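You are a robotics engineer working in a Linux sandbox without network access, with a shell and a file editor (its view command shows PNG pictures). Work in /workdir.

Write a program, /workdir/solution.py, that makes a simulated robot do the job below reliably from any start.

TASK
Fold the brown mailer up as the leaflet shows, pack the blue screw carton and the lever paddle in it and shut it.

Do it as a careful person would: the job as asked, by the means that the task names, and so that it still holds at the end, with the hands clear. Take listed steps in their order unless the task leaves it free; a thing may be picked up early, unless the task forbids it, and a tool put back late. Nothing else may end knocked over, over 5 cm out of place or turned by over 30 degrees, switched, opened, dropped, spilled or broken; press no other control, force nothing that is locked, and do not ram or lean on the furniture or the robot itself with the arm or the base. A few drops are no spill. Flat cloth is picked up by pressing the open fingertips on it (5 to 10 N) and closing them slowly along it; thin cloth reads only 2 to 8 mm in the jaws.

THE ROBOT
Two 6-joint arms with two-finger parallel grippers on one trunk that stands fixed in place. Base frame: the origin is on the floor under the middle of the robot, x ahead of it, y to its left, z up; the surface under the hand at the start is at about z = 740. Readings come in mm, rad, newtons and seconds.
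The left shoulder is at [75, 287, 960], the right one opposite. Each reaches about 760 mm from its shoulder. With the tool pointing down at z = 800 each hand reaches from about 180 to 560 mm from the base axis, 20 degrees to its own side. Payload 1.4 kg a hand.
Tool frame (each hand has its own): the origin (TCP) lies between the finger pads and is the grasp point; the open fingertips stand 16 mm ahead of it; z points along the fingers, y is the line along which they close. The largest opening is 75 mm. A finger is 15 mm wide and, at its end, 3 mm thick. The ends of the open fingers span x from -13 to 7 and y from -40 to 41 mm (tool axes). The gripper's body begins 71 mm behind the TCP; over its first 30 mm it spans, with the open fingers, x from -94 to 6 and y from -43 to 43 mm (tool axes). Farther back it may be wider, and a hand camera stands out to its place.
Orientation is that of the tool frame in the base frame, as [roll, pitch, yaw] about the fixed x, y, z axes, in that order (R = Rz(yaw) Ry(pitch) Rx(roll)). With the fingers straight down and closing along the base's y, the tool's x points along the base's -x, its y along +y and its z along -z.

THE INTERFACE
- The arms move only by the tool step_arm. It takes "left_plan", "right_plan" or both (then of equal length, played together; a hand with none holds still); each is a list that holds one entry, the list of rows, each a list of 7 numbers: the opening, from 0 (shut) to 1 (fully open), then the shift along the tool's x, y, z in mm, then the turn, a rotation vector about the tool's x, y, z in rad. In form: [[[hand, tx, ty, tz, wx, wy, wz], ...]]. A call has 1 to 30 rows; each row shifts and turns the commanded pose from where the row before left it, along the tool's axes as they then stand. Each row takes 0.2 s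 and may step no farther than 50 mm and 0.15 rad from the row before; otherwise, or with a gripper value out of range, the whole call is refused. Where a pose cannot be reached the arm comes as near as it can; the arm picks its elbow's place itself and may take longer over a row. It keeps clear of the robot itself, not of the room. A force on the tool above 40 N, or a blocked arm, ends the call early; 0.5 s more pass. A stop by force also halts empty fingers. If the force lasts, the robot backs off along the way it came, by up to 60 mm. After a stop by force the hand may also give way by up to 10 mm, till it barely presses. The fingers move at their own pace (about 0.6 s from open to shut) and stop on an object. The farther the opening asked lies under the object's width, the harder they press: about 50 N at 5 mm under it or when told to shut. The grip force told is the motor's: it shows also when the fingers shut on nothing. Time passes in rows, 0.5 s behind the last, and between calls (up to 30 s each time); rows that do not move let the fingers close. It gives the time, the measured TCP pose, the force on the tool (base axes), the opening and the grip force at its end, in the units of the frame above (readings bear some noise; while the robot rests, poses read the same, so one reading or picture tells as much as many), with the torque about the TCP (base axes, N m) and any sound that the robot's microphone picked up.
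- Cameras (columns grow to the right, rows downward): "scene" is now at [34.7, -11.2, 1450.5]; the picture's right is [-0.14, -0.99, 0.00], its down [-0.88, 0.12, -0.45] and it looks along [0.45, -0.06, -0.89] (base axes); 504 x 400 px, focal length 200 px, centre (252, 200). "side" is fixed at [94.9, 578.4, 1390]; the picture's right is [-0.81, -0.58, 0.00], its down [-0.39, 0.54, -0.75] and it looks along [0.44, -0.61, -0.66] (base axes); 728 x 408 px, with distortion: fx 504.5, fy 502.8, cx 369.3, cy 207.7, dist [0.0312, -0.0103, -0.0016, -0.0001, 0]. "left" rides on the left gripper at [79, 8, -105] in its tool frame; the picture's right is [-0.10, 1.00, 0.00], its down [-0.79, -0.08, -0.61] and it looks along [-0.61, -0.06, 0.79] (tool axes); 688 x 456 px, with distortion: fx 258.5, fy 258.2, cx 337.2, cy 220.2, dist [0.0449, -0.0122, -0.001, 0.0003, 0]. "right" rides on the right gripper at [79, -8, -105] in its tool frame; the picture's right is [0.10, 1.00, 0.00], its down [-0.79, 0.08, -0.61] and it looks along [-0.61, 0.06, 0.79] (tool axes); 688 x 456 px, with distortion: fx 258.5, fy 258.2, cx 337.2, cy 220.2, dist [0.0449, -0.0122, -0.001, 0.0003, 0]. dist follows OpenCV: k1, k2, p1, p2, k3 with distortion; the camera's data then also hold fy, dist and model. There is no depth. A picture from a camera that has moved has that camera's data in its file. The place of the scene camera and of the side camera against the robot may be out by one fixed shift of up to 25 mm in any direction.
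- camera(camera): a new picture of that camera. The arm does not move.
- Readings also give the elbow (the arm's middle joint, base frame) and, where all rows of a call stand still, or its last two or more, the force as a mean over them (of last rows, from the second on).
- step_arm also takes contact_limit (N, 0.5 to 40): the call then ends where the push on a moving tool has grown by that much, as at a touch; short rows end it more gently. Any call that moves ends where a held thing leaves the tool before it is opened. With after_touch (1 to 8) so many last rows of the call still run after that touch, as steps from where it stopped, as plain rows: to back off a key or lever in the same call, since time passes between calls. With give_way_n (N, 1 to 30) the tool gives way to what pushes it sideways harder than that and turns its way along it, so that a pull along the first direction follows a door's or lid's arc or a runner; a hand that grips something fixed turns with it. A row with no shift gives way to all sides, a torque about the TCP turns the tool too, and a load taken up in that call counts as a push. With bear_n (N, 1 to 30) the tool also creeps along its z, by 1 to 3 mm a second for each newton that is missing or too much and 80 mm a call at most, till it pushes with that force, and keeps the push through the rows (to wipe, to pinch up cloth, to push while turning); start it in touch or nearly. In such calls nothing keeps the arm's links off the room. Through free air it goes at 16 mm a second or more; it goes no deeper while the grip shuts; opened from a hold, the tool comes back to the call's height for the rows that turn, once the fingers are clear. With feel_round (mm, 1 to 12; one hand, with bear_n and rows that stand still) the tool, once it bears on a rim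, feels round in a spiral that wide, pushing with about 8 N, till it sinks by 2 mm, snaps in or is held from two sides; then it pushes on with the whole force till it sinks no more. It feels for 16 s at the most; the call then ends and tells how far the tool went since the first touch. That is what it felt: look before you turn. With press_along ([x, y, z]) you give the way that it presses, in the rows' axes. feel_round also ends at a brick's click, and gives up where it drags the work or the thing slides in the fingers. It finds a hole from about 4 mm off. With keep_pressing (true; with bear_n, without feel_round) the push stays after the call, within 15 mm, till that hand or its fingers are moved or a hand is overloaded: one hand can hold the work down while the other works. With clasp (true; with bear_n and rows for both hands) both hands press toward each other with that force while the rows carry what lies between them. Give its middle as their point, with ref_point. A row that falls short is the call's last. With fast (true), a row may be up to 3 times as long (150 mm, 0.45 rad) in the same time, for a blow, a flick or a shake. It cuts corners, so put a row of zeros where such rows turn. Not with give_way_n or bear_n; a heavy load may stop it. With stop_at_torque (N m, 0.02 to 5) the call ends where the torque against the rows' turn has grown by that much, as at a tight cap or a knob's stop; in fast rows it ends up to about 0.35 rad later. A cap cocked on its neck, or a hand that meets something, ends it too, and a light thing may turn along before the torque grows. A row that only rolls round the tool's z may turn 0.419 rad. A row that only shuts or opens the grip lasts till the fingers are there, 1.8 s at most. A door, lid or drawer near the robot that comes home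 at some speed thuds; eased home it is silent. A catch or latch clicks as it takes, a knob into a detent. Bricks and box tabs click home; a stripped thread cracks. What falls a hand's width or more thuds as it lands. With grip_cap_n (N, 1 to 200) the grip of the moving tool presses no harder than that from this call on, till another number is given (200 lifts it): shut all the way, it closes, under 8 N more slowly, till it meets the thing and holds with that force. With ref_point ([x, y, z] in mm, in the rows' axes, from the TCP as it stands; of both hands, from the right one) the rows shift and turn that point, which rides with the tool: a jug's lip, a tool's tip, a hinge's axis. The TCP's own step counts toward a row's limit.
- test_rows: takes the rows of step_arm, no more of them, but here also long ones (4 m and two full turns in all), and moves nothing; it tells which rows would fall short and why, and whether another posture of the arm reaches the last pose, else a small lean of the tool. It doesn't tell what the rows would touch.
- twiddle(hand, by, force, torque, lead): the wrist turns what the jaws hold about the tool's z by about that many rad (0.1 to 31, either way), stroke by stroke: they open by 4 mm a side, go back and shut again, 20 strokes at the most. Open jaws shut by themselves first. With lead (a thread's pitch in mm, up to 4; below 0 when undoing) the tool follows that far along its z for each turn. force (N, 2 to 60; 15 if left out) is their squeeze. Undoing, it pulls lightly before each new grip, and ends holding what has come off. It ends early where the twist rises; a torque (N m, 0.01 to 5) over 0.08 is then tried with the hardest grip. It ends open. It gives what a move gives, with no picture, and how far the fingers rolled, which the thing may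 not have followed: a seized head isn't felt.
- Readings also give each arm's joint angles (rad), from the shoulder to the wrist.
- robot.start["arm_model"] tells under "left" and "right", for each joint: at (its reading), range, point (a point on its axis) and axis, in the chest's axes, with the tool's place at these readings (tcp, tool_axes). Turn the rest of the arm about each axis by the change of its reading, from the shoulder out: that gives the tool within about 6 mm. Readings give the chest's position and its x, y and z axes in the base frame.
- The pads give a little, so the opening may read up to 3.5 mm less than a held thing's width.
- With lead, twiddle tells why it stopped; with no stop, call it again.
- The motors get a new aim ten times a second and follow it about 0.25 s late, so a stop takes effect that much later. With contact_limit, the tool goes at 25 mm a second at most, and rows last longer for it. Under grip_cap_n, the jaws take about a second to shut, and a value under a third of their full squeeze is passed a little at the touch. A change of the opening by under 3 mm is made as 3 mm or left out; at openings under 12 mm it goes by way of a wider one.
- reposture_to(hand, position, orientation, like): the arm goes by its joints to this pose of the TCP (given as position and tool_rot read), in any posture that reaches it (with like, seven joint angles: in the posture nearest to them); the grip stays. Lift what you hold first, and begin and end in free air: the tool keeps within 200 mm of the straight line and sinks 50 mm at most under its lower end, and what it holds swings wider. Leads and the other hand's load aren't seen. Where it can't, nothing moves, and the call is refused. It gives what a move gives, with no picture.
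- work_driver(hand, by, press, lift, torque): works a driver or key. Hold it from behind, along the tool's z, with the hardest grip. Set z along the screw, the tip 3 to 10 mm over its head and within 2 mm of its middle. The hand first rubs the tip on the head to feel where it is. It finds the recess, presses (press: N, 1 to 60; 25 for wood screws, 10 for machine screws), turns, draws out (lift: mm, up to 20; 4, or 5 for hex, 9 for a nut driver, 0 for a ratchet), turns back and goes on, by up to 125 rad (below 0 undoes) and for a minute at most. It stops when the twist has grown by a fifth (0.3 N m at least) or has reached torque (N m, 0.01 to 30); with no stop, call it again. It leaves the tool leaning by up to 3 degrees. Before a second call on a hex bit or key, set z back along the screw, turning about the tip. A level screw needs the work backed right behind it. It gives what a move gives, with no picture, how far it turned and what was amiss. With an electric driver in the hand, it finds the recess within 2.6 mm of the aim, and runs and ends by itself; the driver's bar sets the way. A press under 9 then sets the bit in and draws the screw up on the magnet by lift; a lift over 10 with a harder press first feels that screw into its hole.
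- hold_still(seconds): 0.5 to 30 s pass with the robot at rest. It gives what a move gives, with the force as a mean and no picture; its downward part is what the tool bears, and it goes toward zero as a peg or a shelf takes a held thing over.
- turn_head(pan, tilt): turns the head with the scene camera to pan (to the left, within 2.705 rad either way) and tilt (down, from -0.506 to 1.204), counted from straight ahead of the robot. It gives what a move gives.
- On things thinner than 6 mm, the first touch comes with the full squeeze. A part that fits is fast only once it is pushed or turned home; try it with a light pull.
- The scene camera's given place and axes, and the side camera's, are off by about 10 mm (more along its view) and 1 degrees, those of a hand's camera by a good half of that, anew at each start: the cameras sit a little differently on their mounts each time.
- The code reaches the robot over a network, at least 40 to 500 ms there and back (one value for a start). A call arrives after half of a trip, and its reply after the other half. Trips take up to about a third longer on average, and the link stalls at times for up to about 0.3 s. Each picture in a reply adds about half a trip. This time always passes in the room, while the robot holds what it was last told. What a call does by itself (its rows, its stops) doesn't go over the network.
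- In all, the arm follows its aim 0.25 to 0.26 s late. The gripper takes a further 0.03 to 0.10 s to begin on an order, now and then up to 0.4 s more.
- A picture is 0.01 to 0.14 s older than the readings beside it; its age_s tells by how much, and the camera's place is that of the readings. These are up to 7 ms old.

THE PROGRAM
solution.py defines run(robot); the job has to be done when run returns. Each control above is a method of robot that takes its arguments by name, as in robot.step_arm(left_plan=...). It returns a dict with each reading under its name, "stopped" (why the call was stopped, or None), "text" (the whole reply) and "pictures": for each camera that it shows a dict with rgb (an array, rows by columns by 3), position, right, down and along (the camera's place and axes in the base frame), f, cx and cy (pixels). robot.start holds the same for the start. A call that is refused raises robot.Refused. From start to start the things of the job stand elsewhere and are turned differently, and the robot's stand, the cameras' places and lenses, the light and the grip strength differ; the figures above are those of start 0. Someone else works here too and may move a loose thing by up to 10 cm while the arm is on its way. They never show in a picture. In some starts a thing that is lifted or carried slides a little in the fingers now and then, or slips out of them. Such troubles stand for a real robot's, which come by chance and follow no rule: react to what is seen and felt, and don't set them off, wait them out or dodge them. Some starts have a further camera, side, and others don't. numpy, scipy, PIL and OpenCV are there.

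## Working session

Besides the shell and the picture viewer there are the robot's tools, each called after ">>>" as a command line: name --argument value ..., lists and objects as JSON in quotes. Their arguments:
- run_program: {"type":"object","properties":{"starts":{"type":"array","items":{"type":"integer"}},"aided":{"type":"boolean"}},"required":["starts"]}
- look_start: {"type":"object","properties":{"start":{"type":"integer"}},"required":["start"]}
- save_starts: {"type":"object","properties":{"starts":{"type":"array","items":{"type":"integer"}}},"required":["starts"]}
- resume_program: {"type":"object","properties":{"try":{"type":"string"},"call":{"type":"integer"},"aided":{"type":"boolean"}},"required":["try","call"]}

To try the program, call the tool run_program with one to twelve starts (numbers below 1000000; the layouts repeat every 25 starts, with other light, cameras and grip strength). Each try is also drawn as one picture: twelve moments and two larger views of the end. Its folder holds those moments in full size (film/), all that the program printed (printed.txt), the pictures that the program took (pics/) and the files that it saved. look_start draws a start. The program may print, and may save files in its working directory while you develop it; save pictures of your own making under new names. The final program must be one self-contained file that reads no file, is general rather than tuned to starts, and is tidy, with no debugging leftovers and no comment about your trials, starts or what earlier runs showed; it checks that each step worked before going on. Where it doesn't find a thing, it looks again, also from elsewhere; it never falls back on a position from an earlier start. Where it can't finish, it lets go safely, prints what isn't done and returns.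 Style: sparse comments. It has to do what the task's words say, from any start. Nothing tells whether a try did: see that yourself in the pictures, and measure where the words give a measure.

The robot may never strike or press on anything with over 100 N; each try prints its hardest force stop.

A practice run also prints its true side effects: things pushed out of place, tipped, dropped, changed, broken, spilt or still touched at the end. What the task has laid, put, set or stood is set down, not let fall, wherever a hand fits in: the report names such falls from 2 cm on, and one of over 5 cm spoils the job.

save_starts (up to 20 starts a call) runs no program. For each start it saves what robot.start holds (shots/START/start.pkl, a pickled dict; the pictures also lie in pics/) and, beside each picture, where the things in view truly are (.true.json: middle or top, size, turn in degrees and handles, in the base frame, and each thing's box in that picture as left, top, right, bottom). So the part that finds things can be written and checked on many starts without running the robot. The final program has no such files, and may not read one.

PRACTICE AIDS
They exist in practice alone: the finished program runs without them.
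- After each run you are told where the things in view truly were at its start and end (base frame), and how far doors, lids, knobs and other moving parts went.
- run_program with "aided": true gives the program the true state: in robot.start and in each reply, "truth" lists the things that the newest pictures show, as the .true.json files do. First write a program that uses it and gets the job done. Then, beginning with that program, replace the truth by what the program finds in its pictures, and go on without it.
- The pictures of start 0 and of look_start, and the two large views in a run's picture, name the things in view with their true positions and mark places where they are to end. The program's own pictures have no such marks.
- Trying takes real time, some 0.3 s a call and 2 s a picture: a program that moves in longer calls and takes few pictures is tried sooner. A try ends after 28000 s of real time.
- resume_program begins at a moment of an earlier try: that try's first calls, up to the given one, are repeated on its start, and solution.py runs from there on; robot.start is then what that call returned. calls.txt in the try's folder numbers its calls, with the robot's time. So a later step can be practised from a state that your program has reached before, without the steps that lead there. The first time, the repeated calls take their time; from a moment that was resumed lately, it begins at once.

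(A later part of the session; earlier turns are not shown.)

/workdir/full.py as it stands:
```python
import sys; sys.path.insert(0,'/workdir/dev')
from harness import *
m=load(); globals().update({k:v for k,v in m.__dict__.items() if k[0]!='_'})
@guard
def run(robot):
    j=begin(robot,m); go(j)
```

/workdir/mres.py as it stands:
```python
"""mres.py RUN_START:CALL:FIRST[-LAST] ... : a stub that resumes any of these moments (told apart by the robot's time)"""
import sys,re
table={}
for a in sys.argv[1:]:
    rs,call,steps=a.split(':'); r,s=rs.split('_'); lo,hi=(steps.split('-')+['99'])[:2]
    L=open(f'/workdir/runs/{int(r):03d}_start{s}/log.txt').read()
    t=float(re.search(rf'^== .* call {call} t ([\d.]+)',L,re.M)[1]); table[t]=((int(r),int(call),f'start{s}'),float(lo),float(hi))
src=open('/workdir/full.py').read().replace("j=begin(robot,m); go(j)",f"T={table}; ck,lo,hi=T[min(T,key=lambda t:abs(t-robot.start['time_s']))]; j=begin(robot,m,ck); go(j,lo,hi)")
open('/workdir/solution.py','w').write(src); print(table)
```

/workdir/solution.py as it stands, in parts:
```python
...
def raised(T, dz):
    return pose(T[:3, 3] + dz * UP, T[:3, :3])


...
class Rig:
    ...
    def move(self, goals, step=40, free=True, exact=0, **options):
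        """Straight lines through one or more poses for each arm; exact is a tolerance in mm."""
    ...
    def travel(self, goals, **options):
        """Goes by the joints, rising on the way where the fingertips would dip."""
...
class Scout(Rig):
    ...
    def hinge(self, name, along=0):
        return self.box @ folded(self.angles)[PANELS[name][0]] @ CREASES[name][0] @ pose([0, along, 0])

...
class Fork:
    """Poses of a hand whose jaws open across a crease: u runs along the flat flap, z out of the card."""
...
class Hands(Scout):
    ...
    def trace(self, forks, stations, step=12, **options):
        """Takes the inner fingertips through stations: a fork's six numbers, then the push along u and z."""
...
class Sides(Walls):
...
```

```bash
cd /workdir; for r in runs/1[0-3]*; do [ -f $r/log.txt ] && grep -H " over |" $r/log.txt | cut -c6-190; done | tail -110; cat exp.py; cat patch_a.py
```

```text
116_start85/log.txt:#287 over | box -0 -0 0 | Rbe=90 Rfe=90 Rinner=51 Router=90 Rwall top=28 | tip -19 34 73 off -5 4 9 F -5 -1 8 o52 g0
116_start85/log.txt:#330 over | box 1 2 -1 | back=87 Lbe=91 Lfe=90 Linner=37 Louter=90 Lwall top=50 | tip -19 -30 66 off -4 -0 2 F -7 -8 -7 o52 g1
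116_start86/log.txt:#283 over | box -1 2 1 | Rfe=90 Rinner=53 Router=90 Rwall top=25 | tip -16 35 72 off -2 5 8 F -6 6 7 o52 g0
116_start86/log.txt:#356 over | box 1 4 -2 | Lbe=90 Lfe=90 Linner=38 Louter=90 Lwall top=55 | tip -19 -25 61 off -4 5 -3 F -8 -11 -4 o53 g0
116_start87/log.txt:#293 over | box -0 0 0 | Rbe=90 Rfe=90 Rinner=38 Router=90 Rwall top=37 | tip -20 36 74 off -6 6 10 F -2 -3 7 o51 g0
116_start87/log.txt:#338 over | box 2 1 -2 | back=87 Lbe=90 Lfe=90 Linner=45 Louter=90 Lwall top=39 | tip -22 -33 68 off -8 -3 4 F -6 -6 -1 o52 g0
116_start88/log.txt:#305 over | box -0 1 2 | Lbe=84 Rfe=90 Rinner=40 Router=90 Rwall top=35 | tip -15 34 74 off -1 4 10 F -7 4 3 o51 g0
116_start88/log.txt:#350 over | box 2 -1 -0 | Lbe=90 Lfe=90 Linner=40 Louter=90 Lwall top=43 | tip -18 -30 66 off -4 0 2 F -9 -7 -6 o52 g1
116_start89/log.txt:#312 over | box -1 -1 -0 | Rbe=90 Rfe=90 Rinner=37 Router=90 Rwall top=38 | tip -21 35 74 off -6 5 10 F -5 1 6 o52 g1
116_start89/log.txt:#362 over | box 2 0 -1 | Lbe=90 Lfe=90 Linner=65 Louter=90 Lwall top=21 | tip -17 -30 67 off -3 -0 3 F -8 -10 -10 o52 g1
116_start90/log.txt:#271 over | box -1 -1 0 | Rbe=90 Rfe=90 Rinner=30 Router=90 Rwall top=54 | tip -17 27 65 off -3 -3 1 F -4 3 5 o52 g1
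116_start90/log.txt:#341 over | box 1 0 -2 | Lfe=90 Linner=34 Louter=90 Lwall top=45 | tip -19 -30 70 off -5 -0 6 F -6 -4 7 o52 g0
116_start91/log.txt:#319 over | box -1 -0 0 | Rbe=90 Rfe=90 Rinner=65 Router=90 Rwall top=18 | tip -19 31 64 off -5 1 0 F -6 7 -4 o52 g0
116_start91/log.txt:#388 over | box 0 1 -1 | Lbe=90 Lfe=90 Linner=58 Louter=90 Lwall top=32 | tip -20 -32 67 off -5 -2 3 F -9 -8 -4 o52 g0
119_start100/log.txt:#278 over | box -1 -0 0 | Rbe=90 Rfe=90 Rinner=63 Router=90 Rwall top=21 | tip -19 30 68 off -5 0 4 F -3 1 5 o53 g1
119_start100/log.txt:#332 over | box 1 0 -0 | Lbe=90 Lfe=90 Linner=42 Louter=90 Lwall top=38 | tip -21 -30 70 off -6 -0 6 F -7 -7 -7 o52 g0
119_start101/log.txt:#280 over | box -1 0 1 | Rbe=90 Rfe=90 Rinner=37 Router=90 Rwall top=48 | tip -22 27 65 off -7 -3 1 F -6 0 9 o52 g0
119_start101/log.txt:#347 over | box 2 -0 -1 | back=87 Lbe=90 Lfe=90 Linner=48 Louter=90 Lwall top=35 | tip -20 -33 69 off -5 -3 5 F -7 -7 -6 o52 g1
119_start102/log.txt:#285 over | box -1 1 0 | Rbe=90 Rfe=90 Rinner=48 Router=90 Rwall top=32 | tip -21 35 72 off -7 5 8 F -2 -2 8 o52 g1
119_start102/log.txt:#352 over | box 3 4 -2 | Lbe=90 Lfe=90 Linner=47 Louter=90 Lwall top=35 | tip -23 -30 70 off -9 -0 6 F -2 -4 6 o52 g0
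119_start103/log.txt:#337 over | box -1 -0 -0 | Rbe=90 Rfe=90 Rinner=55 Router=90 Rwall top=27 | tip -19 31 70 off -4 1 6 F -4 -0 6 o51 g0
119_start103/log.txt:#380 over | box 3 3 -2 | Lbe=91 Lfe=90 Linner=69 Louter=90 Lwall top=22 | tip -19 -30 66 off -4 -0 2 F -10 -9 -4 o52 g1
119_start92/log.txt:#287 over | box -0 -0 1 | Rfe=90 Rinner=43 Router=90 Rwall top=38 | tip -20 35 72 off -5 5 8 F -3 0 5 o52 g1
119_start92/log.txt:#336 over | box 1 1 -1 | Lbe=90 Lfe=90 Linner=58 Louter=90 Lwall top=25 | tip -21 -34 69 off -6 -4 5 F -6 -7 -7 o52 g0
119_start93/log.txt:#292 over | box -1 1 1 | Rbe=90 Rfe=90 Rinner=59 Router=90 Rwall top=22 | tip -17 30 68 off -2 0 4 F -9 8 -7 o52 g1
119_start93/log.txt:#383 over | box -0 -0 -0 | Lbe=90 Lfe=90 Linner=49 Louter=90 Lwall top=30 | tip -17 -31 66 off -3 -1 2 F -8 -10 -7 o52 g0
119_start94/log.txt:#293 over | box -1 -1 1 | Rbe=90 Rfe=90 Rinner=52 Router=90 Rwall top=27 | tip -21 34 73 off -7 4 9 F -3 1 7 o52 g1
119_start94/log.txt:#344 over | box 0 1 -0 | Lbe=90 Lfe=90 Linner=44 Louter=90 Lwall top=36 | tip -21 -33 70 off -7 -3 6 F -6 -6 -7 o52 g1
119_start95/log.txt:#319 over | box -1 -0 1 | Rbe=90 Rfe=90 Rinner=45 Router=90 Rwall top=32 | tip -17 35 72 off -3 5 8 F -4 7 4 o51 g1
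119_start95/log.txt:#370 over | box 3 2 -2 | Lbe=90 Lfe=90 Linner=43 Louter=90 Lwall top=42 | tip -19 -30 67 off -4 -0 3 F -2 -1 5 o52 g0
119_start97/log.txt:#301 over | box -1 1 -0 | Rfe=90 Rinner=53 Router=90 Rwall top=28 | tip -21 35 72 off -6 5 8 F -4 -0 7 o52 g1
119_start97/log.txt:#353 over | box -0 0 -1 | Lfe=90 Linner=34 Louter=90 Lwall top=47 | tip -14 -29 65 off 0 1 1 F -11 -11 -10 o52 g1
119_start98/log.txt:#312 over | box -1 0 1 | Rfe=90 Rinner=30 Router=90 Rwall top=50 | tip -19 30 69 off -5 -0 5 F -6 3 4 o51 g0
119_start98/log.txt:#394 over | box 1 -1 -1 | Lfe=90 Linner=36 Louter=90 Lwall top=52 | tip -20 -27 64 off -5 3 -0 F -6 -8 -8 o52 g0
119_start99/log.txt:#320 over | box -1 0 1 | Rbe=90 Rfe=90 Rinner=54 Router=90 Rwall top=29 | tip -18 33 69 off -3 3 5 F -3 0 6 o52 g0
119_start99/log.txt:#402 over | box 0 -1 0 | Lfe=90 Linner=41 Louter=90 Lwall top=46 | tip -16 -28 63 off -2 2 -1 F -8 -7 -5 o53 g0
122_start96/log.txt:#296 over | box -0 2 -1 | Rbe=90 Rfe=90 Rinner=57 Router=90 Rwall top=22 | tip -19 36 74 off -5 6 10 F -4 2 7 o51 g0
123_start104/log.txt:#284 over | box -0 -1 0 | Rbe=90 Rfe=90 Rinner=57 Router=90 Rwall top=26 | tip -21 32 70 off -6 2 6 F -2 1 6 o52 g1
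123_start104/log.txt:#338 over | box 0 -1 -1 | Lbe=90 Lfe=90 Linner=44 Louter=90 Lwall top=36 | tip -21 -31 69 off -6 -1 5 F -8 -9 -7 o52 g0
123_start105/log.txt:#292 over | box -0 1 1 | Rbe=90 Rfe=90 Rinner=46 Router=90 Rwall top=32 | tip -19 34 72 off -5 4 8 F -4 1 4 o52 g1
123_start105/log.txt:#334 over | box 2 2 -0 | Lbe=90 Lfe=90 Linner=41 Louter=90 Lwall top=45 | tip -20 -30 67 off -6 -0 3 F -7 -7 -5 o52 g1
123_start106/log.txt:#284 over | box -1 -2 0 | Rbe=90 Rfe=90 Rinner=35 Router=90 Rwall top=47 | tip -20 33 69 off -6 3 5 F -8 8 -6 o53 g0
123_start106/log.txt:#334 over | box 0 -1 -0 | Lbe=90 Lfe=90 Linner=37 Louter=90 Lwall top=46 | tip -21 -32 68 off -7 -2 4 F -8 -8 -5 o52 g0
123_start107/log.txt:#287 over | box -0 -1 1 | Rbe=90 Rfe=90 Rinner=60 Router=90 Rwall top=22 | tip -20 30 71 off -5 -0 7 F -6 6 5 o51 g0
123_start107/log.txt:#332 over | box 2 1 -0 | Lbe=90 Lfe=90 Linner=56 Louter=90 Lwall top=27 Rwall top=85 | tip -20 -29 69 off -6 1 5 F -7 -10 -9 o51 g1
123_start108/log.txt:#280 over | box 0 0 0 | Rbe=90 Rfe=90 Rinner=64 Router=90 Rwall top=19 | tip -19 30 69 off -4 0 5 F -3 1 5 o52 g0
123_start108/log.txt:#323 over | box 1 0 -1 | back=87 Lbe=90 Lfe=90 Linner=61 Louter=90 Lwall top=22 | tip -20 -33 70 off -6 -3 6 F -6 -7 -7 o52 g0
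123_start109/log.txt:#328 over | box -0 -0 1 | Rbe=90 Rfe=90 Rinner=57 Router=90 Rwall top=25 | tip -21 32 71 off -7 2 7 F -3 1 9 o52 g0
123_start109/log.txt:#372 over | box 3 3 -2 | back=87 Lbe=91 Lfe=90 Linner=62 Louter=90 Lwall top=26 | tip -19 -27 65 off -4 3 1 F -10 -10 -7 o52 g1
123_start110/log.txt:#284 over | box -1 1 1 | Rbe=90 Rfe=90 Rinner=57 Router=90 Rwall top=23 | tip -19 33 71 off -5 3 7 F -4 3 7 o52 g1
123_start110/log.txt:#343 over | box -0 0 -1 | Lbe=90 Lfe=90 Linner=42 Louter=90 Lwall top=37 | tip -20 -32 69 off -6 -2 5 F -7 -8 -5 o52 g0
123_start111/log.txt:#271 over | box 0 1 1 | Lbe=88 Rbe=90 Rfe=90 Rinner=40 Router=90 Rwall top=42 | tip -19 31 68 off -4 1 4 F -8 8 -7 o52 g0
123_start111/log.txt:#324 over | box 2 2 0 | Lbe=90 Lfe=90 Linner=40 Louter=90 Lwall top=48 | tip -21 -29 67 off -7 1 3 F -8 -11 -8 o53 g1
123_start112/log.txt:#303 over | box -1 0 1 | Rbe=90 Rfe=90 Rinner=46 Router=90 Rwall top=43 | tip -20 26 65 off -5 -4 1 F -3 5 5 o52 g0
123_start112/log.txt:#344 over | box 2 -1 -0 | Lbe=90 Lfe=90 Linner=47 Louter=90 Lwall top=38 | tip -23 -31 68 off -8 -1 4 F -8 -9 -5 o52 g0
123_start113/log.txt:#322 over | box 0 -1 1 | Rbe=90 Rfe=90 Rinner=33 Router=90 Rwall top=46 | tip -20 34 70 off -6 4 6 F -4 2 7 o52 g1
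123_start113/log.txt:#451 over | box 2 -1 -0 | Lfe=90 Linner=42 Louter=90 Lwall top=43 | tip -18 -29 67 off -4 1 3 F -3 -2 4 o52 g0
123_start114/log.txt:#291 over | box -1 -1 0 | Rbe=90 Rfe=90 Rinner=61 Router=90 Rwall top=21 | tip -19 33 72 off -4 3 8 F -4 2 6 o52 g0
123_start114/log.txt:#339 over | box 1 1 -1 | Lbe=90 Lfe=90 Linner=39 Louter=90 Lwall top=45 Rwall top=87 | tip -19 -29 67 off -5 1 3 F -7 -9 -7 o53 g0
123_start115/log.txt:#275 over | box -1 2 1 | Rfe=90 Rinner=32 Router=90 Rwall top=46 | tip -19 32 71 off -5 2 7 F -2 4 3 o52 g0
123_start115/log.txt:#352 over | box 1 1 -1 | Lbe=90 Lfe=90 Linner=40 Louter=90 Lwall top=41 | tip -19 -34 70 off -4 -4 6 F -10 -7 -4 o52 g0
126_start137/log.txt:#298 over | box 0 -0 -0 | Rbe=90 Rfe=90 Rinner=48 Router=90 Rwall top=33 | tip -18 35 67 off -3 5 3 F -7 6 -4 o52 g0
126_start137/log.txt:#408 over | box 18 13 -6 | Lbe=90 Lfe=90 Lwing=-3 Louter=90 lid=-24 | tip 7 -38 64 off 22 -8 -0 F -12 -2 8 o52 g0
126_start137/log.txt:#427 over | box 20 15 -7 | Lbe=93 Lfe=91 Louter=90 Lwall top=11 | tip 3 -43 70 off 18 -13 6 F -11 -2 6 o52 g0
126_start137/log.txt:#446 over | box 20 14 -6 | Lfe=90 Louter=90 | tip 3 -43 70 off 17 -13 6 F -12 -3 8 o52 g0
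126_start137/log.txt:#465 over | box 19 14 -7 | Lfe=92 Louter=90 | tip 3 -42 72 off 18 -12 8 F -13 -4 4 o52 g0
126_start137/log.txt:#484 over | box 20 15 -7 | Lfe=91 Louter=90 | tip 3 -42 70 off 17 -12 6 F -12 -1 7 o52 g0
128_start137/log.txt:#348 over | box 18 12 -5 | Lbe=91 Lfe=90 Louter=90 Lwall top=3 lid=-24 | tip 7 -36 65 off 21 -6 1 F -11 -5 4 o52 g0
128_start137/log.txt:#367 over | box 21 13 -6 | Lbe=94 Lfe=92 Louter=90 Lwall top=12 | tip 1 -41 73 off 16 -11 4 F -13 -8 -5 o52 g0
128_start137/log.txt:#393 over | box 19 13 -6 | Lfe=91 Louter=90 Lwall top=11 | tip 4 -39 72 off 18 -9 8 F -12 -6 4 o52 g0
130_start137/log.txt:#364 over | box 18 14 -7 | back=88 Lbe=93 Lfe=91 Louter=90 Lwall top=11 lid=-24 | tip 3 -42 73 off 20 -12 4 F -15 -10 -6 o52 g0
130_start137/log.txt:#383 over | box 2 0 -1 | Lfe=90 Linner=43 Louter=90 Lwall top=43 | tip -22 -29 74 off -1 1 -2 F -8 -7 -1 o52 g1
131_start140/log.txt:#280 over | box -1 -0 1 | Rfe=90 Rinner=38 Router=90 Rwall top=37 | tip -21 33 75 off -3 3 5 F -8 12 -6 o52 g0
131_start140/log.txt:#349 over | box -0 -0 1 | Lbe=90 Lfe=90 Linner=35 Louter=90 Lwall top=47 | tip -19 -29 70 off -1 1 0 F -11 -11 -7 o52 g1
131_start143/log.txt:#285 over | box -2 -0 -0 | Rfe=90 Rinner=33 Router=90 Rwall top=44 | tip -19 30 73 off -1 0 3 F -9 10 -9 o52 g0
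131_start143/log.txt:#340 over | box -1 0 -1 | Lbe=90 Lfe=90 Linner=31 Louter=90 Lwall top=44 | tip -21 -32 75 off -4 -2 5 F -8 -9 -8 o52 g0
131_start144/log.txt:#299 over | box -2 -1 1 | Rbe=90 Rfe=90 Rinner=43 Router=90 Rwall top=37 | tip -20 32 72 off -3 2 2 F -7 8 -6 o52 g1
131_start144/log.txt:#350 over | box 0 -0 1 | Lbe=90 Lfe=90 Linner=44 Louter=90 Lwall top=32 | tip -21 -34 75 off -3 -4 5 F -9 -7 -5 o52 g0
131_start145/log.txt:#305 over | box 0 -1 0 | Rbe=90 Rfe=90 Rinner=60 Router=90 Rwall top=22 | tip -20 33 70 off -2 3 -0 F -5 6 -2 o52 g0
131_start145/log.txt:#351 over | box 1 -1 0 | Lbe=90 Lfe=90 Linner=50 Louter=90 Lwall top=30 | tip -22 -32 72 off -4 -2 2 F -7 -7 -5 o52 g0
131_start146/log.txt:#289 over | box -1 1 -1 | Rfe=90 Rinner=58 Router=90 Rwall top=22 | tip -21 32 73 off -4 2 3 F -7 7 -8 o52 g0
131_start146/log.txt:#357 over | box 1 0 -0 | Lbe=90 Lfe=90 Linner=58 Louter=90 Lwall top=24 | tip -20 -32 72 off -3 -2 2 F -9 -9 -5 o52 g1
131_start147/log.txt:#321 over | box -2 0 -1 | Rfe=90 Rinner=55 Router=90 Rwall top=24 | tip -21 33 74 off -3 3 4 F -8 9 -6 o52 g0
131_start147/log.txt:#405 over | box 0 0 -1 | back=89 Lbe=90 Lfe=90 Linner=41 Louter=90 Lwall top=36 | tip -20 -28 71 off -3 2 1 F -9 -11 -8 o52 g0
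131_start148/log.txt:#298 over | box 1 -1 0 | Rbe=90 Rfe=90 Rinner=55 Router=90 Rwall top=24 | tip -20 34 72 off -2 4 2 F -8 5 -5 o52 g0
131_start148/log.txt:#350 over | box 1 -1 -0 | Lbe=90 Lfe=90 Linner=48 Louter=90 Lwall top=29 | tip -20 -30 74 off -3 0 4 F -9 -10 -8 o52 g1
131_start149/log.txt:#358 over | box 1 2 3 | Lbe=81 Rbe=90 Rfe=90 Rinner=34 Router=90 Rwall top=39 | tip -18 33 73 off -1 3 3 F -4 -1 6 o52 g0
131_start149/log.txt:#415 over | box 1 -1 -0 | Lbe=90 Lfe=90 Linner=56 Louter=90 Lwall top=26 | tip -20 -31 72 off -3 -1 2 F -8 -7 -5 o52 g0
131_start150/log.txt:#306 over | box 0 -1 -0 | Rbe=90 Rfe=90 Rinner=58 Router=90 Rwall top=21 | tip -20 29 73 off -3 -1 3 F -3 1 6 o52 g0
131_start150/log.txt:#365 over | box -0 -0 0 | Lbe=90 Lfe=90 Linner=48 Louter=90 Lwall top=27 | tip -21 -35 75 off -4 -5 5 F -7 -4 -4 o52 g0
131_start151/log.txt:#290 over | box 0 -0 0 | Rbe=90 Rfe=90 Rinner=58 Router=90 Rwall top=23 | tip -21 34 72 off -4 4 2 F -6 6 -4 o52 g0
131_start151/log.txt:#379 over | box 2 -0 -0 | Lfe=90 Linner=34 Louter=90 Lwall top=46 | tip -19 -27 71 off -1 3 1 F -9 -12 -6 o52 g0
133_start141/log.txt:#311 over | box 0 2 2 | Lbe=84 Rbe=90 Rfe=90 Rinner=56 Router=90 Rwall top=18 | tip -20 32 71 off -2 2 1 F -8 8 -5 o52 g0
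133_start141/log.txt:#363 over | box 1 0 0 | back=87 Lbe=90 Lfe=90 Linner=52 Louter=90 Lwall top=27 | tip -20 -35 77 off -3 -5 7 F -9 -6 -6 o52 g0
133_start142/log.txt:#281 over | box -0 -1 0 | Rbe=90 Rfe=90 Rinner=57 Router=90 Rwall top=23 | tip -20 31 72 off -2 1 2 F -9 9 -6 o52 g0
133_start142/log.txt:#324 over | box 1 -0 0 | Lbe=90 Lfe=90 Linner=58 Louter=90 Lwall top=23 | tip -21 -32 72 off -3 -2 2 F -9 -8 -6 o52 g0
133_start149/log.txt:#295 over | box -1 -1 0 | Rbe=90 Rfe=90 Rinner=57 Router=90 Rwall top=20 | tip -20 34 74 off -3 4 4 F -5 -0 9 o52 g1
133_start149/log.txt:#360 over | box 0 -1 -0 | Lbe=90 Lfe=90 Linner=52 Louter=90 Lwall top=30 | tip -20 -32 69 off -3 -2 -1 F -5 -3 -1 o52 g0
133_start152/log.txt:#306 over | box -0 0 -0 | Rfe=90 Rinner=54 Router=90 Rwall top=25 | tip -21 33 74 off -4 3 4 F -6 5 -6 o51 g0
133_start152/log.txt:#374 over | box 1 -0 -1 | Lbe=90 Lfe=90 Linner=38 Louter=90 Lwall top=47 | tip -19 -26 67 off -2 4 -3 F -8 -10 -6 o52 g0
133_start153/log.txt:#306 over | box 1 4 1 | Lbe=83 Rbe=90 Rfe=90 Rinner=54 Router=90 Rwall top=20 | tip -21 33 77 off -3 3 7 F -3 2 5 o52 g1
133_start153/log.txt:#375 over | box 0 1 0 | Lbe=90 Lfe=90 Linner=38 Louter=90 Lwall top=43 | tip -20 -28 71 off -2 2 1 F -9 -11 -6 o52 g0
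133_start154/log.txt:#283 over | box 0 -1 1 | Rbe=90 Rfe=90 Rinner=56 Router=90 Rwall top=21 | tip -20 31 74 off -3 1 4 F -8 10 -8 o52 g0
133_start154/log.txt:#358 over | box 1 -1 -0 | Lbe=90 Lfe=90 Linner=54 Louter=90 Lwall top=23 | tip -21 -33 74 off -3 -3 4 F -9 -8 -6 o52 g0
133_start155/log.txt:#286 over | box 0 -1 1 | Rbe=90 Rfe=90 Rinner=53 Router=90 Rwall top=24 | tip -21 32 74 off -4 2 4 F -7 8 -6 o53 g0
133_start155/log.txt:#330 over | box 2 1 -1 | Lbe=86 Lfe=84 Linner=34 Louter=10 Lwall top=108 | tip -17 -23 62 off 1 7 -9 F -7 -8 -3 o52 g0
133_start155/log.txt:#370 over | box 1 0 -0 | Lfe=75 Linner=56 Lwall top=46 | tip -20 -20 61 off -2 10 -9 F -6 -8 -5 o52 g0
133_start155/log.txt:#403 over | box 1 -0 0 | Lfe=79 Linner=43 Louter=8 Lwall top=28 | tip -18 -24 63 off -1 6 -7 F -16 -11 -2 o51 g0
133_start155/log.txt:#434 over | box 1 -1 0 | Louter=8 | tip -17 -24 63 off 0 6 -7 F -16 -12 -1 o52 g0
133_start155/log.txt:#465 over | box 0 -0 1 | Linner=28 Lwall top=11 | tip -16 -22 62 off 1 8 -8 F -17 -14 -3 o52 g0
"""exp.py PATCHFILE RUN_START:CALL:STEPS ... : a resume stub with a patch applied"""
import sys,os
os.system('python mres.py '+' '.join(sys.argv[2:]))
s=open('/workdir/solution.py').read().replace('@guard',open(sys.argv[1]).read()+'\n@guard')
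open('/workdir/solution.py','w').write(s)
def roll_side(self, arm):
    s = -arm.side
    fork = m.Fork(arm, self.hinge(("outer", s)), s)
    start = fork(*m.SCOOP[0][:6])
    self.travel({arm: m.raised(start, 85)}, grips={arm: [0]})
    self.move({arm: start}, step=15, free=False)
    self.trace([fork], m.SCOOP)
    dbg('open', arm, fork.frame)
    last = m.SCOOP[-1]
    for st in [(18, 80, -42, 64, 40, 25, -1.7, 0.3)] + m.TOPPLE[:1] + [(-14, 86, -40, 62, 44, 28, -2, -0.6)] + m.TOPPLE[1:2]:
        self.trace([fork], [last, st]); last = st
        self.robot.camera(camera="left")
        dbg(f'at {st[:2]}', arm, fork.frame)
    raise SystemExit
m.Sides.roll_side = roll_side
```

```bash
cd /workdir; sed -n 1,60p runs/133_start137/log.txt | cut -c1-250; cat dev/harness.py
```

```text
== find the flat mailer call 0 t 0.0
== calibrate the arms call 3 t 3.8
#42 obs err [-12.7  21.6] 0.1 moved [ 0.1 -0.1] 0.0 share 96  | 
calibration [ 16.5   2.7   7.9  13.9  19.6   3.8 -10.   22.1  25.3  32.7  10.2   4.2   7.    0.4   7.1   8.6   9.1   2.    5.8   5.4   0. ] [ 3.1  1.  -1.7 -1.8  2.5 -5.5 -6.3  4.2 -0.1 -0.9 -6.  17.5  3.4  4.   3.4 -6.3 -6.8 11.6  1.9  1.1  1.1]
gauge [3.2 3.6] 0.5 edge 293.0
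== cal call 43 t 70.0
STEP 0.0
== move the screw carton aside call 43 t 70.0
search screw carton 77 [391. 348.] 132.0
search screw carton 79 [401. 346.] 136.0
#51 pinched screw carton | box -0 0 0 |  | tip -250 -89 11 off -4 3 6 F 2 4 -13 o46 g12
#55 set | box -0 0 0 |  | tip -365 -118 15 off -1 -2 4 F -2 2 -12 o45 g12
search screw carton 79 [391. 453.] 8.0
END 0.0@103
STEP 0.2
== move the lever paddle aside call 59 t 103.2
search lever paddle 90 [ 673. -153.] -88.0
search lever paddle 71 [ 669.5 -165.5] -92.0
#67 pinched lever paddle | box -0 0 0 |  | tip 205 290 15 off -2 8 6 F -4 11 -5 o0 g44
FAILED move the lever paddle aside the jaws missed the lever paddle
#74 obs err [-0.  0.] 0.0 moved [-0.  0.] 0.0 share 95  | 
== move the lever paddle aside call 74 t 135.2
search lever paddle 91 [ 703. -150.] -88.0
FAILED move the lever paddle aside the lever paddle is out of reach
#83 obs err [-0.  0.] 0.0 moved [-0.  0.] 0.0 share 96  | 
== move the lever paddle aside call 83 t 149.8
search lever paddle 91 [ 703. -150.] -88.0
FAILED move the lever paddle aside the lever paddle is out of reach
#92 obs err [-0.1  0. ] -0.0 moved [-0.1 -0. ] -0.0 share 96  | 
== move the lever paddle aside call 92 t 164.6
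search lever paddle 90 [ 703. -150.] -88.0
FAILED move the lever paddle aside the lever paddle is out of reach
#101 obs err [-0.1  0.1] 0.0 moved [0.1 0. ] 0.0 share 95  | 
== move the lever paddle aside call 101 t 179.0
search lever paddle 91 [ 703. -150.] -88.0
FAILED move the lever paddle aside the lever paddle is out of reach
#110 obs err [-0.2  0.1] -0.0 moved [-0.1  0. ] -0.0 share 95  | 
Traceback (most recent call last):
  File "/workdir/dev/harness.py", line 69, in run
    try: f(robot)
         ~^^^^^^^
  File "solution.py", line 6, in run
    j=begin(robot,m); go(j)
                      ~~^^^
  File "/workdir/dev/harness.py", line 117, in go
    note('STEP',k); j.ensure(*step)
                    ~~~~~~~~^^^^^^^
  File "/workdir/dev/p5_job.py", line 841, in ensure
    raise Failed(f"could not {what}")
prog.Failed: could not move the lever paddle aside

== end call 110 t 194.0
real s 128.4 {'step_arm': array([ 74.,  84., 192.]), 'turn_head': array([1., 1., 2.]), 'camera': array([35., 24.,  0.])}
"""dev only: builds the program from its parts, adds checkpoints, logging and debug pictures"""
import os, sys, pickle, types, glob, time, traceback
import numpy as np
np.set_printoptions(precision=1,suppress=True,linewidth=220)
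def load():
    m=types.ModuleType('prog'); sys.modules['prog']=m; m.note=note; m.dbg=dbg; m.mark=mark; m.DRY=DRY; m.report=report; m.shot=shot
    for f in sorted(glob.glob('/workdir/dev/p[0-9]_*.py')): exec(compile(open(f).read(),f,'exec'),m.__dict__)
    return m
LOG=[None]
def note(*a):
    s=' '.join(str(round(float(x),1)) if isinstance(x,(float,np.floating)) else str(x) for x in a)
    if LOG[0] is None: print(s)
    else: LOG[0].write(s+'\n'); LOG[0].flush()
class Wrap:
    def __init__(s,robot,n=0): s.r=robot; s.n=n; s.start=robot.start; s.Refused=robot.Refused; s.truth=robot.start.get('truth'); s.last=__import__('collections').defaultdict(int,robot.start); s.T={}
    def __getattr__(s,k):
        f=getattr(s.r,k)
        def g(**kw):
            prev=s.last; t=time.time(); r=f(**kw); s.n+=1; a=s.T.setdefault(k,[0,0,0]); a[0]+=1; a[1]+=time.time()-t; a[2]+=r.get('time_s',s.last.get('time_s',0))-s.last.get('time_s',0); TIMES.update(s.T)
            if r.get('truth'): s.truth=r['truth']; KNOW.update({t['name']:t for t in r['truth']})
            if 'time_s' in r: s.last=r
            for key in r:
                if key not in KNOWN and key!='stops so far' and not key.startswith('stopped') and not key.startswith(('left_','right_')) and 'joints allow' not in key: note('  [',s.n,key,':',r[key],']')
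            if r.get('stopped'): note('  [',s.n,'STOPPED',r['stopped'][:70],'forces before',prev['left_contact_force'],prev['right_contact_force'],'after',r['left_contact_force'],r['right_contact_force'],']')
            return r
        return g
KNOWN={'stopped','text','time_s','chest position','chest axes','head pan, tilt','truth','pictures','taken'}
def short(n): return n.replace('brown mailer ','').replace('right ','R').replace('left ','L').replace(' wall','').replace('front ear','fe').replace('back ear','be').replace('lid wing','wing')
def state(job,tag='',cams=('scene',)):
    """takes pictures (so the truth is fresh) and logs the true angles"""
    if DRY[0]: return {}
    T={t['name']:t for t in job.robot.truth or []} if not cams else {}
    for c in cams:
        p=job.look({'left':job.left,'right':job.right}.get(c)); SHOTS.append((f'{job.robot.n} {tag}',p.rgb,c))
        for t in job.robot.truth or []: T[t['name']]=t
        KNOW.update({t['name']:t for t in job.robot.truth or []})
        pickle.dump(([p],dict(KNOW),job.box,dict(job.angles),None,getattr(job,'gauge',None),set(job.slack)),open(f'obs_{job.robot.n}.pkl','wb'))
    m=T.get('brown mailer',{})
    D=sys.modules['prog'].inv(job.box)@true_box(job) if m else np.eye(4)
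    return f"#{job.robot.n} {tag} | box {D[0,3]:.0f} {D[1,3]:.0f} {sys.modules['prog'].yaw_of(D):.0f}"+(f" tilt {m.get('tilt')}" if m.get('tilt') else '')+' | '+line()
SHOTS=[]; KNOW={}; TIMES={}
def sheet():
    import cv2
    if not SHOTS: return
    ims=[]
    for tag,rgb,c in SHOTS:
        rgb=np.asarray(rgb)
        if c=='scene': rgb=rgb[90:290,110:394]
        elif c!='side': rgb=rgb[60:340,130:544]
        im=cv2.resize(rgb,(560,380),interpolation=cv2.INTER_CUBIC); im=(255*(im/255.)**0.8).astype(np.uint8)
        cv2.putText(im,tag,(5,20),0,0.6,(255,255,0),2); ims.append(im)
    for k in range(0,len(ims),12):
        P=ims[k:k+12]; P+=[P[0]*0]*(-len(P)%3)
        cv2.imwrite(f'sheet{k//12}.jpg',np.vstack([np.hstack(P[i:i+3]) for i in range(0,len(P),3)])[:,:,::-1],[1,88])
def mark(job,name):
    if DRY[0]: return
    w=job.robot; job.robot=None
    pickle.dump((job,w.n),open(f'ck_{w.n}.pkl','wb')); job.robot=w
    note('==',name,'call',w.n,'t',w.last.get('time_s'))
def begin(robot,m,ck=None):
    LOG[0]=open('log.txt','w')
    if ck is None: job=m.Job(Wrap(robot))
    else: job,n=pickle.load(open(glob.glob(f'/workdir/runs/{ck[0]:03d}_*{ck[2] if ck[2:] else str()}/ck_{ck[1]}.pkl')[0],'rb')); job.robot=Wrap(robot,n)
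    JOB[0]=job; return job
JOB=[None]
def guard(f):
    def run(robot):
        t=time.time()
        try: f(robot)
        except Exception: note(traceback.format_exc()[-900:])
        finally: sheet(); JOB[0] and mark(JOB[0],'end'); note('real s',time.time()-t,{k:np.round(v) for k,v in TIMES.items()})
    return run
DRY=[False]; ROWS=[0]; TRACE=[]

def dbg(tag,arm=None,frame=None,cams=()):
    """logs true angles and the arm's tip (and tilt) in a frame"""
    j=JOB[0]; m=sys.modules['prog']
    if DRY[0]: return
    T=state(j,tag,cams)
    if arm is not None:
        F=m.inv(j.box if frame is None else frame); P=F@arm.tip(); G=F@arm.goal; r=lambda v:' '.join(f'{x:.0f}' for x in v)
        T+=f" | tip {r(P[:3,3])} off {r(P[:3,3]-G[:3,3])} F {r(F[:3,:3]@(np.linalg.solve(arm.jacobian(arm.q,m.TIP)[1].T,arm.lag()*m.STIFFNESS*1000))[:3])} o{arm.opening:.0f} g{j.robot.last[arm.name+'_grip_force']:.0f}"
    note(T)
def true(name,default=0):
    return next((t['now'] for n,t in KNOW.items() if short(n)==name),default)
KEY={'front':'front wall','back':'back wall','lid':'lid','tuck':'tuck flap'}
for s_,w_ in ((1,'right'),(-1,'left')):
    KEY.update({('front ear',s_):w_+' front ear',('back ear',s_):w_+' back ear',('wing',s_):w_+' lid wing',('outer',s_):w_+' outer wall',('rim',s_):w_+' wall top',('inner',s_):w_+' inner wall'})
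def true_box(job):
    m=sys.modules['prog']; b=KNOW['brown mailer']; return getattr(job,'gauge',np.eye(4))@m.flat(*b['centre'][:2],b['yaw'])
def gauge(job):
    m=sys.modules['prog']
    if 'brown mailer' in KNOW:
        job.gauge=np.eye(4); job.gauge=job.box@m.inv(true_box(job)); note('gauge',job.box[:2,3]-KNOW['brown mailer']['centre'][:2],m.yaw_of(job.gauge),'edge',job.edge)
def report(job,pictures,fit,loose):
    m=sys.modules['prog']; n=job.robot.n
    for p in pictures: p.cache=p.small=None
    pickle.dump((pictures,dict(KNOW),job.box,dict(job.angles),loose,getattr(job,'gauge',None),set(job.slack)),open(f'obs_{n}.pkl','wb'))
    SHOTS.append((f'{n} obs',pictures[0].rgb,'scene'))
    if 'brown mailer' not in KNOW: return note(f'#{n} obs',fit.box[:2,3],m.yaw_of(fit.box),'share',int(fit.share*100),{k:round(fit.angles[k]) for k in loose or ()})
    D=m.inv(true_box(job))@fit.box; M=m.inv(job.box)@fit.box
    note(f'#{n} obs err',D[:2,3],m.yaw_of(D),'moved',M[:2,3],m.yaw_of(M),'share',int(fit.share*100),' '.join(f"{short(KEY[k])}:{fit.angles[k]:.0f}/{true(short(KEY[k])):.0f}" for k in loose or ()),'|',line())
def line():
    return ' '.join(f"{short(n)}={t['now']:.0f}" for n,t in sorted(KNOW.items()) if 'now' in t and abs(t['now'])>1.5 and abs(t['now']-LASTLINE.get(n,0))>1.5 and not LASTLINE.update({n:t['now']}))
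LASTLINE={}
def shot(job,arm):
    if DRY[0]: return
    p=job.look(arm); SHOTS.append((f'{job.robot.n} shot',p.rgb,arm.name)); pickle.dump(([p],dict(KNOW),job.box,dict(job.angles),None,getattr(job,'gauge',None),set(job.slack)),open(f'obs_{job.robot.n}.pkl','wb'))
WANT={2:{'front':24},4:{'tuck flap':10},5:{'back':66},6:{'front':70},8:{'Lbe':60,'Lfe':60},9:{'Rbe':60,'Rfe':60},10:{'Rwall top':74},11:{'Lwall top':74},14:{'Lwing':95,'Rwing':95}}
SHOW={2:['front'],3:['front'],4:['tuck flap'],5:['back','lid'],6:['front','back'],7:['front','back'],8:['Lbe','Lfe','back','front'],9:['Rbe','Rfe','back','front'],10:['Rwall top','Rinner','Router'],11:['Lwall top','Linner','Louter','Rwall top'],14:['Lwing','Rwing','tuck flap','lid'],15:['lid','tuck flap','Lwing','Rwing']}
def go(j,first=-1,last=99,strict=True):
    """runs the job's steps first..last; stops where the truth shows a failure"""
    if first<0: j.ensure(*j.steps()[0]); j.ensure(*j.steps()[1]); gauge(j); mark(j,'cal')
    for k,step in enumerate(j.steps()[2:],-4):
        k=k if k>1 else (k+4)/5
        if first<=k<=last:
            note('STEP',k); j.ensure(*step)
            note('END',f"{k}@{j.robot.last['time_s']:.0f}",*[f'{true(n):.0f}' for n in SHOW.get(k,())])
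            for n,v in WANT.get(k,{}).items():
                if strict and KNOW and true(n)<v: return note('ABORT',n,true(n))
```

```bash
cd /workdir; cat mres.py; ls runs/133_start155/ | grep ck_ | tr '\n' ' '; sed -n 300,332p runs/133_start155/calls.txt | cut -c1-200; python strip.py 2>&1 | head -3; cat strip.py
```

```text
"""mres.py RUN_START:CALL:FIRST[-LAST] ... : a stub that resumes any of these moments (told apart by the robot's time)"""
import sys,re
table={}
for a in sys.argv[1:]:
    rs,call,steps=a.split(':'); r,s=rs.split('_'); lo,hi=(steps.split('-')+['99'])[:2]
    L=open(f'/workdir/runs/{int(r):03d}_start{s}/log.txt').read()
    t=float(re.search(rf'^== .* call {call} t ([\d.]+)',L,re.M)[1]); table[t]=((int(r),int(call),f'start{s}'),float(lo),float(hi))
src=open('/workdir/full.py').read().replace("j=begin(robot,m); go(j)",f"T={table}; ck,lo,hi=T[min(T,key=lambda t:abs(t-robot.start['time_s']))]; j=begin(robot,m,ck); go(j,lo,hi)")
open('/workdir/solution.py','w').write(src); print(table)
ck_0.pkl ck_109.pkl ck_124.pkl ck_147.pkl ck_168.pkl ck_177.pkl ck_210.pkl ck_243.pkl ck_3.pkl ck_302.pkl ck_352.pkl ck_386.pkl ck_417.pkl ck_43.pkl ck_448.pkl ck_479.pkl ck_58.pkl ck_73.pkl ck_75.pkl ck_77.pkl ck_98.pkl 300 561.5 s step_arm
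301 563.5 s step_arm
302 563.6 s camera
303 565.9 s step_arm
304 567.5 s step_arm
305 569.6 s step_arm
306 571.4 s step_arm
307 572.4 s step_arm
308 573.4 s step_arm
309 574.4 s step_arm
310 574.4 s camera
311 576.7 s step_arm
312 576.7 s camera
313 579.0 s step_arm
314 580.0 s step_arm
315 581.0 s step_arm
316 582.4 s step_arm
317 583.4 s step_arm
318 584.3 s step_arm
319 585.7 s step_arm
320 587.7 s step_arm
321 589.9 s step_arm
322 591.3 s step_arm
323 594.0 s step_arm
324 596.1 s step_arm
325 598.1 s step_arm
326 598.2 s camera
327 601.1 s step_arm
328 603.2 s step_arm
329 609.9 s step_arm
330 610.9 s step_arm
331 612.9 s step_arm
332 614.2 s step_arm
Traceback (most recent call last):
  File "/workdir/strip.py", line 4, in <module>
    for f in sorted(glob.glob(f'/workdir/runs/{sys.argv[1]}/pics/*_scene.png')):
"""strip.py RUN_DIR FROM TO : the head's pictures in this range"""
import sys,glob,cv2,numpy as np
ims=[]
for f in sorted(glob.glob(f'/workdir/runs/{sys.argv[1]}/pics/*_scene.png')):
    n=int(f.split('/')[-1][:3])
    if not int(sys.argv[2])<=n<=int(sys.argv[3]): continue
    im=cv2.imread(f)[140:260,150:330]; im=cv2.resize(im,None,fx=2.5,fy=2.5,interpolation=cv2.INTER_CUBIC)
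    im=(255*(im/255.)**0.7).astype(np.uint8); cv2.putText(im,str(n),(5,22),0,0.7,(0,255,255),2); ims.append(im)
ims=ims[:12]; ims+=[ims[0]*0]*(-len(ims)%3)
cv2.imwrite('/workdir/v/strip.jpg',np.vstack([np.hstack(ims[i:i+3]) for i in range(0,len(ims),3)]))
```

```bash
cd /workdir; cat > patch_c.py <<'E'
def roll_side(self, arm):
    s = -arm.side
    fork = m.Fork(arm, self.hinge(("outer", s)), s)
    L = 1.08
    scoop = [(u * L, z * L, *rest) for u, z, *rest in m.SCOOP]
    start = fork(*scoop[0][:6])
    self.travel({arm: m.raised(start, 85)}, grips={arm: [0]})
    self.move({arm: start}, step=15, free=False)
    for a, b in zip(scoop, scoop[1:]):
        self.trace([fork], [a, b])
        dbg(f'at {b[0]:.0f} {b[1]:.0f}', arm, fork.frame, cams=('left',))
    raise SystemExit
m.Sides.roll_side = roll_side
E
python exp.py patch_c.py 133_155:302:11-11; cat solution.py
```

```text
{563.5: ((133, 302, 'start155'), 11.0, 11.0)}
import sys; sys.path.insert(0,'/workdir/dev')
from harness import *
m=load(); globals().update({k:v for k,v in m.__dict__.items() if k[0]!='_'})
def roll_side(self, arm):
    s = -arm.side
    fork = m.Fork(arm, self.hinge(("outer", s)), s)
    L = 1.08
    scoop = [(u * L, z * L, *rest) for u, z, *rest in m.SCOOP]
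    start = fork(*scoop[0][:6])
    self.travel({arm: m.raised(start, 85)}, grips={arm: [0]})
    self.move({arm: start}, step=15, free=False)
    for a, b in zip(scoop, scoop[1:]):
        self.trace([fork], [a, b])
        dbg(f'at {b[0]:.0f} {b[1]:.0f}', arm, fork.frame, cams=('left',))
    raise SystemExit
m.Sides.roll_side = roll_side

@guard
def run(robot):
    T={563.5: ((133, 302, 'start155'), 11.0, 11.0)}; ck,lo,hi=T[min(T,key=lambda t:abs(t-robot.start['time_s']))]; j=begin(robot,m,ck); go(j,lo,hi)
```

>>> resume_program --try "133_start155" --call 302 --aided true

```text
start 155: the program ran to its end; ended at 626 s after 54 calls; force stops 1, the hardest at 40 N; side effects: spares right side is still touched; spares right inner is still touched; spares left inner is still touched; picture: runs/134_start155/film.png
truly, at the start (base frame, mm): brown mailer middle [333.0, 52.0, 741.0], turned -64.0 degrees; blue screw carton middle [319.0, 394.0, 750.0], turned 158.0 degrees; brown mailer inside top [336.0, 54.0, 743.0], turned -64.0 degrees; lever paddle middle [400.0, -252.0, 748.0], turned 44.0 degrees; brown mailer right front ear middle [305.0, -90.0, 741.0], turned to -0.0 degrees (shut 90.0, open 0.0); brown mailer right outer wall middle [388.0, -61.0, 741.0], turned to -0.0 degrees (shut 90.0, open 0.0); brown mailer right wall top middle [404.0, -93.0, 741.0], turned to 0.0 degrees (shut 90.0, open 0.0); brown mailer right inner wall middle [419.0, -125.0, 741.0], turned to 0.0 degrees (shut 90.0, open 0.0); brown mailer front wall middle [253.0, 13.0, 741.0], turned to 0.0 degrees (shut 90.0, open 0.0); brown mailer right back ear middle [462.0, -13.0, 741.0], turned to 0.0 degrees (shut 90.0, open 0.0); brown mailer left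 back ear middle [361.0, 194.0, 741.0], turned to 0.0 degrees (shut 90.0, open 0.0); brown mailer left wall top middle [261.0, 197.0, 741.0], turned to 0.0 degrees (shut 90.0, open 0.0); brown mailer left lid wing middle [444.0, 225.0, 741.0], turned to 0.0 degrees (shut 90.0, open 0.0); brown mailer left inner wall middle [246.0, 229.0, 741.0], turned to 0.0 degrees (shut 90.0, open 0.0); brown mailer left outer wall middle [277.0, 165.0, 741.0], turned to -0.0 degrees (shut 90.0, open 0.0); brown mailer back wall middle [413.0, 91.0, 741.0], turned to -0.0 degrees (shut 90.0, open 0.0)
truly, at the end (base frame, mm): brown mailer middle [411.0, -1.0, 741.0], turned -91.0 degrees; blue screw carton middle [399.0, 454.0, 750.0], turned -178.0 degrees; brown mailer inside top [415.0, -1.0, 743.0], turned -91.0 degrees; lever paddle middle [399.0, -464.0, 748.0], turned -1.0 degrees; brown mailer right inner wall middle [409.0, -88.0, 775.0], turned to 94.7 degrees (shut 90.0, open 0.0); brown mailer right outer wall middle [409.0, -94.0, 774.0], turned to 89.6 degrees (shut 90.0, open 0.0); brown mailer right wall top middle [409.0, -91.0, 807.0], turned to 85.7 degrees (shut 90.0, open 0.0); brown mailer left wall top middle [412.0, 90.0, 810.0], turned to 32.0 degrees (shut 90.0, open 0.0); brown mailer left inner wall middle [411.0, 57.0, 819.0], turned to 45.4 degrees (shut 90.0, open 0.0); brown mailer right front ear middle [377.0, -90.0, 773.0], turned to 89.5 degrees (shut 90.0, open 0.0); brown mailer right back ear middle [442.0, -92.0, 774.0], turned to 89.5 degrees (shut 90.0, open 0.0); brown mailer left back ear middle [445.0, 88.0, 774.0], turned to 90.0 degrees (shut 90.0, open 0.0); brown mailer left outer wall middle [412.0, 92.0, 774.0], turned to 90.4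 degrees (shut 90.0, open 0.0); brown mailer left front ear middle [380.0, 90.0, 773.0], turned to 90.0 degrees (shut 90.0, open 0.0); brown mailer left lid wing middle [492.0, 104.0, 858.0], turned to 0.4 degrees (shut 90.0, open 0.0); brown mailer back wall middle [468.0, -2.0, 774.0], turned to 87.5 degrees (shut 90.0, open 0.0)
truly, parts that move: brown mailer right front ear turns from 90 (shut) to 0 (open) degrees: -0 at the start, -60.3 to 156 on the way, 89.5 at the end; brown mailer right outer wall turns from 90 (shut) to 0 (open) degrees: -0 at the start, -0.1 to 90.4 on the way, 89.6 at the end; brown mailer right wall top turns from 90 (shut) to 0 (open) degrees: 0 at the start, 0 to 85.7 on the way, 85.7 at the end; brown mailer right inner wall turns from 90 (shut) to 0 (open) degrees: 0 at the start, 0 to 114.7 on the way, 94.7 at the end; brown mailer front wall turns from 90 (shut) to 0 (open) degrees: 0 at the start, 0 to 157.5 on the way, 88.2 at the end; brown mailer right back ear turns from 90 (shut) to 0 (open) degrees: 0 at the start, -28.2 to 165.4 on the way, 89.5 at the end; brown mailer left back ear turns from 90 (shut) to 0 (open) degrees: 0 at the start, -28.2 to 166.6 on the way, 90 at the end; brown mailer left wall top turns from 90 (shut) to 0 (open) degrees: 0 at the start, -0.1 to 32 on the way, 32 at the end
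```

```bash
cd /workdir; cut -c1-220 runs/134_start155/log.txt; ls runs/134_start155
```

```text
STEP 11
== roll the left side call 302 t 563.6
#305 pinched side wall | box -3 -0 -0 | back=89 front=88 Lbe=67 Lfe=82 lid=-20 Rbe=90 Rfe=90 Rinner=95 Router=90 Rwall top=86 | tip 85 -1 29 off -4 -1 -1 F 1 -0 -5 o9 g27
#306 slid | box -1 1 -1 |  | tip 89 -0 29 off -1 -0 -1 F -1 -1 -5 o9 g27
#310 obs err [-0.2  0.5] 0.4 moved [-1.1  1.4] -0.5 share 43  | 
#312 obs err [0.  0.4] 0.3 moved [ 0.3 -0.1] -0.1 share 60  | 
lift 14 25
  [ 317 STOPPED stopped in row 4 (left hand): the force on the tool passed its limit a forces before [6.9, -3.1, -2.8] [-1.3, -1.1, 18.2] after [-0.5, 0.0, 1.1] [-1.6, -0.3, 3.0] ]
plant left [ 2.3  7.4 -5.5]
squeeze -2.5 68.1
#326 stroke | box -0 -0 -0 | Linner=29 Lwall top=4 | tip 26 -3 19 off -4 -3 1 F -13 -8 -28 o67 g7
squeeze -2.5 67.3
#329 stroke | box -0 -0 -0 | Linner=41 | tip 25 -3 20 off -4 -3 1 F -8 -3 -27 o65 g10
#332 obs err [0.  0.5] 0.3 moved [-0.  0.] -0.0 share 59 Linner:15/16 | Linner=16
#336 at 160 3 | box -0 -0 -0 |  | tip 160 -11 4 off -0 -1 0 F -4 0 -6 o0 g36
#338 at 134 3 | box -0 -0 -0 |  | tip 133 -8 1 off -1 2 -2 F -8 8 8 o0 g36
#340 at 117 3 | box -0 -0 -0 | Linner=18 | tip 117 -9 1 off 0 1 -2 F -8 9 9 o0 g35
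#342 at 93 3 | box -0 -0 -0 | Linner=26 Louter=6 Lwall top=6 | tip 93 -7 2 off -0 3 -2 F -6 6 8 o0 g36
#344 at 83 18 | box -0 -0 -0 | Linner=32 Louter=10 Lwall top=9 | tip 81 -10 20 off -2 0 1 F -6 11 11 o0 g36
#346 at 70 48 | box -0 -0 -0 tilt 2 | back=87 Linner=34 Louter=15 Lwall top=13 | tip 75 -12 40 off 5 3 -7 F -7 12 10 o0 g36
#348 at 45 79 | box 1 -0 -0 tilt 2 | Lbe=84 Lfe=86 Linner=22 Louter=55 Lwall top=7 | tip 42 -21 80 off -3 1 1 F -2 10 7 o0 g36
#350 at 45 79 | box 1 -0 -0 tilt 1 | Lbe=86 Louter=59 | tip 65 -24 64 off -5 -2 6 F 2 2 -8 o64 g0
#352 at -4 93 | box 1 -0 -0 tilt 1 | Lbe=90 Lfe=90 Louter=90 | tip 12 -26 76 off -6 1 5 F -3 3 -10 o64 g0
#354 at -26 92 | box 1 -0 -0 | Linner=37 Lwall top=19 | tip -8 -32 78 off -6 -2 4 F -3 3 11 o60 g0
#356 at -41 81 | box 1 1 -0 | Linner=45 Lwall top=32 | tip -23 -32 75 off -5 -2 5 F -7 -7 -5 o51 g0
== end call 356 t 625.7
real s 91.3 {'step_arm': array([39., 80., 61.]), 'camera': array([14.,  7.,  0.]), 'reposture_to': array([1., 1., 1.])}
calls.txt
ck_302.pkl
ck_356.pkl
film
film.png
log.txt
obs_310.pkl
obs_312.pkl
obs_332.pkl
obs_336.pkl
obs_338.pkl
obs_340.pkl
obs_342.pkl
obs_344.pkl
obs_346.pkl
obs_348.pkl
obs_350.pkl
obs_352.pkl
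obs_354.pkl
obs_356.pkl
pics
printed.txt
sheet0.jpg
sheet1.jpg
solution.py
```

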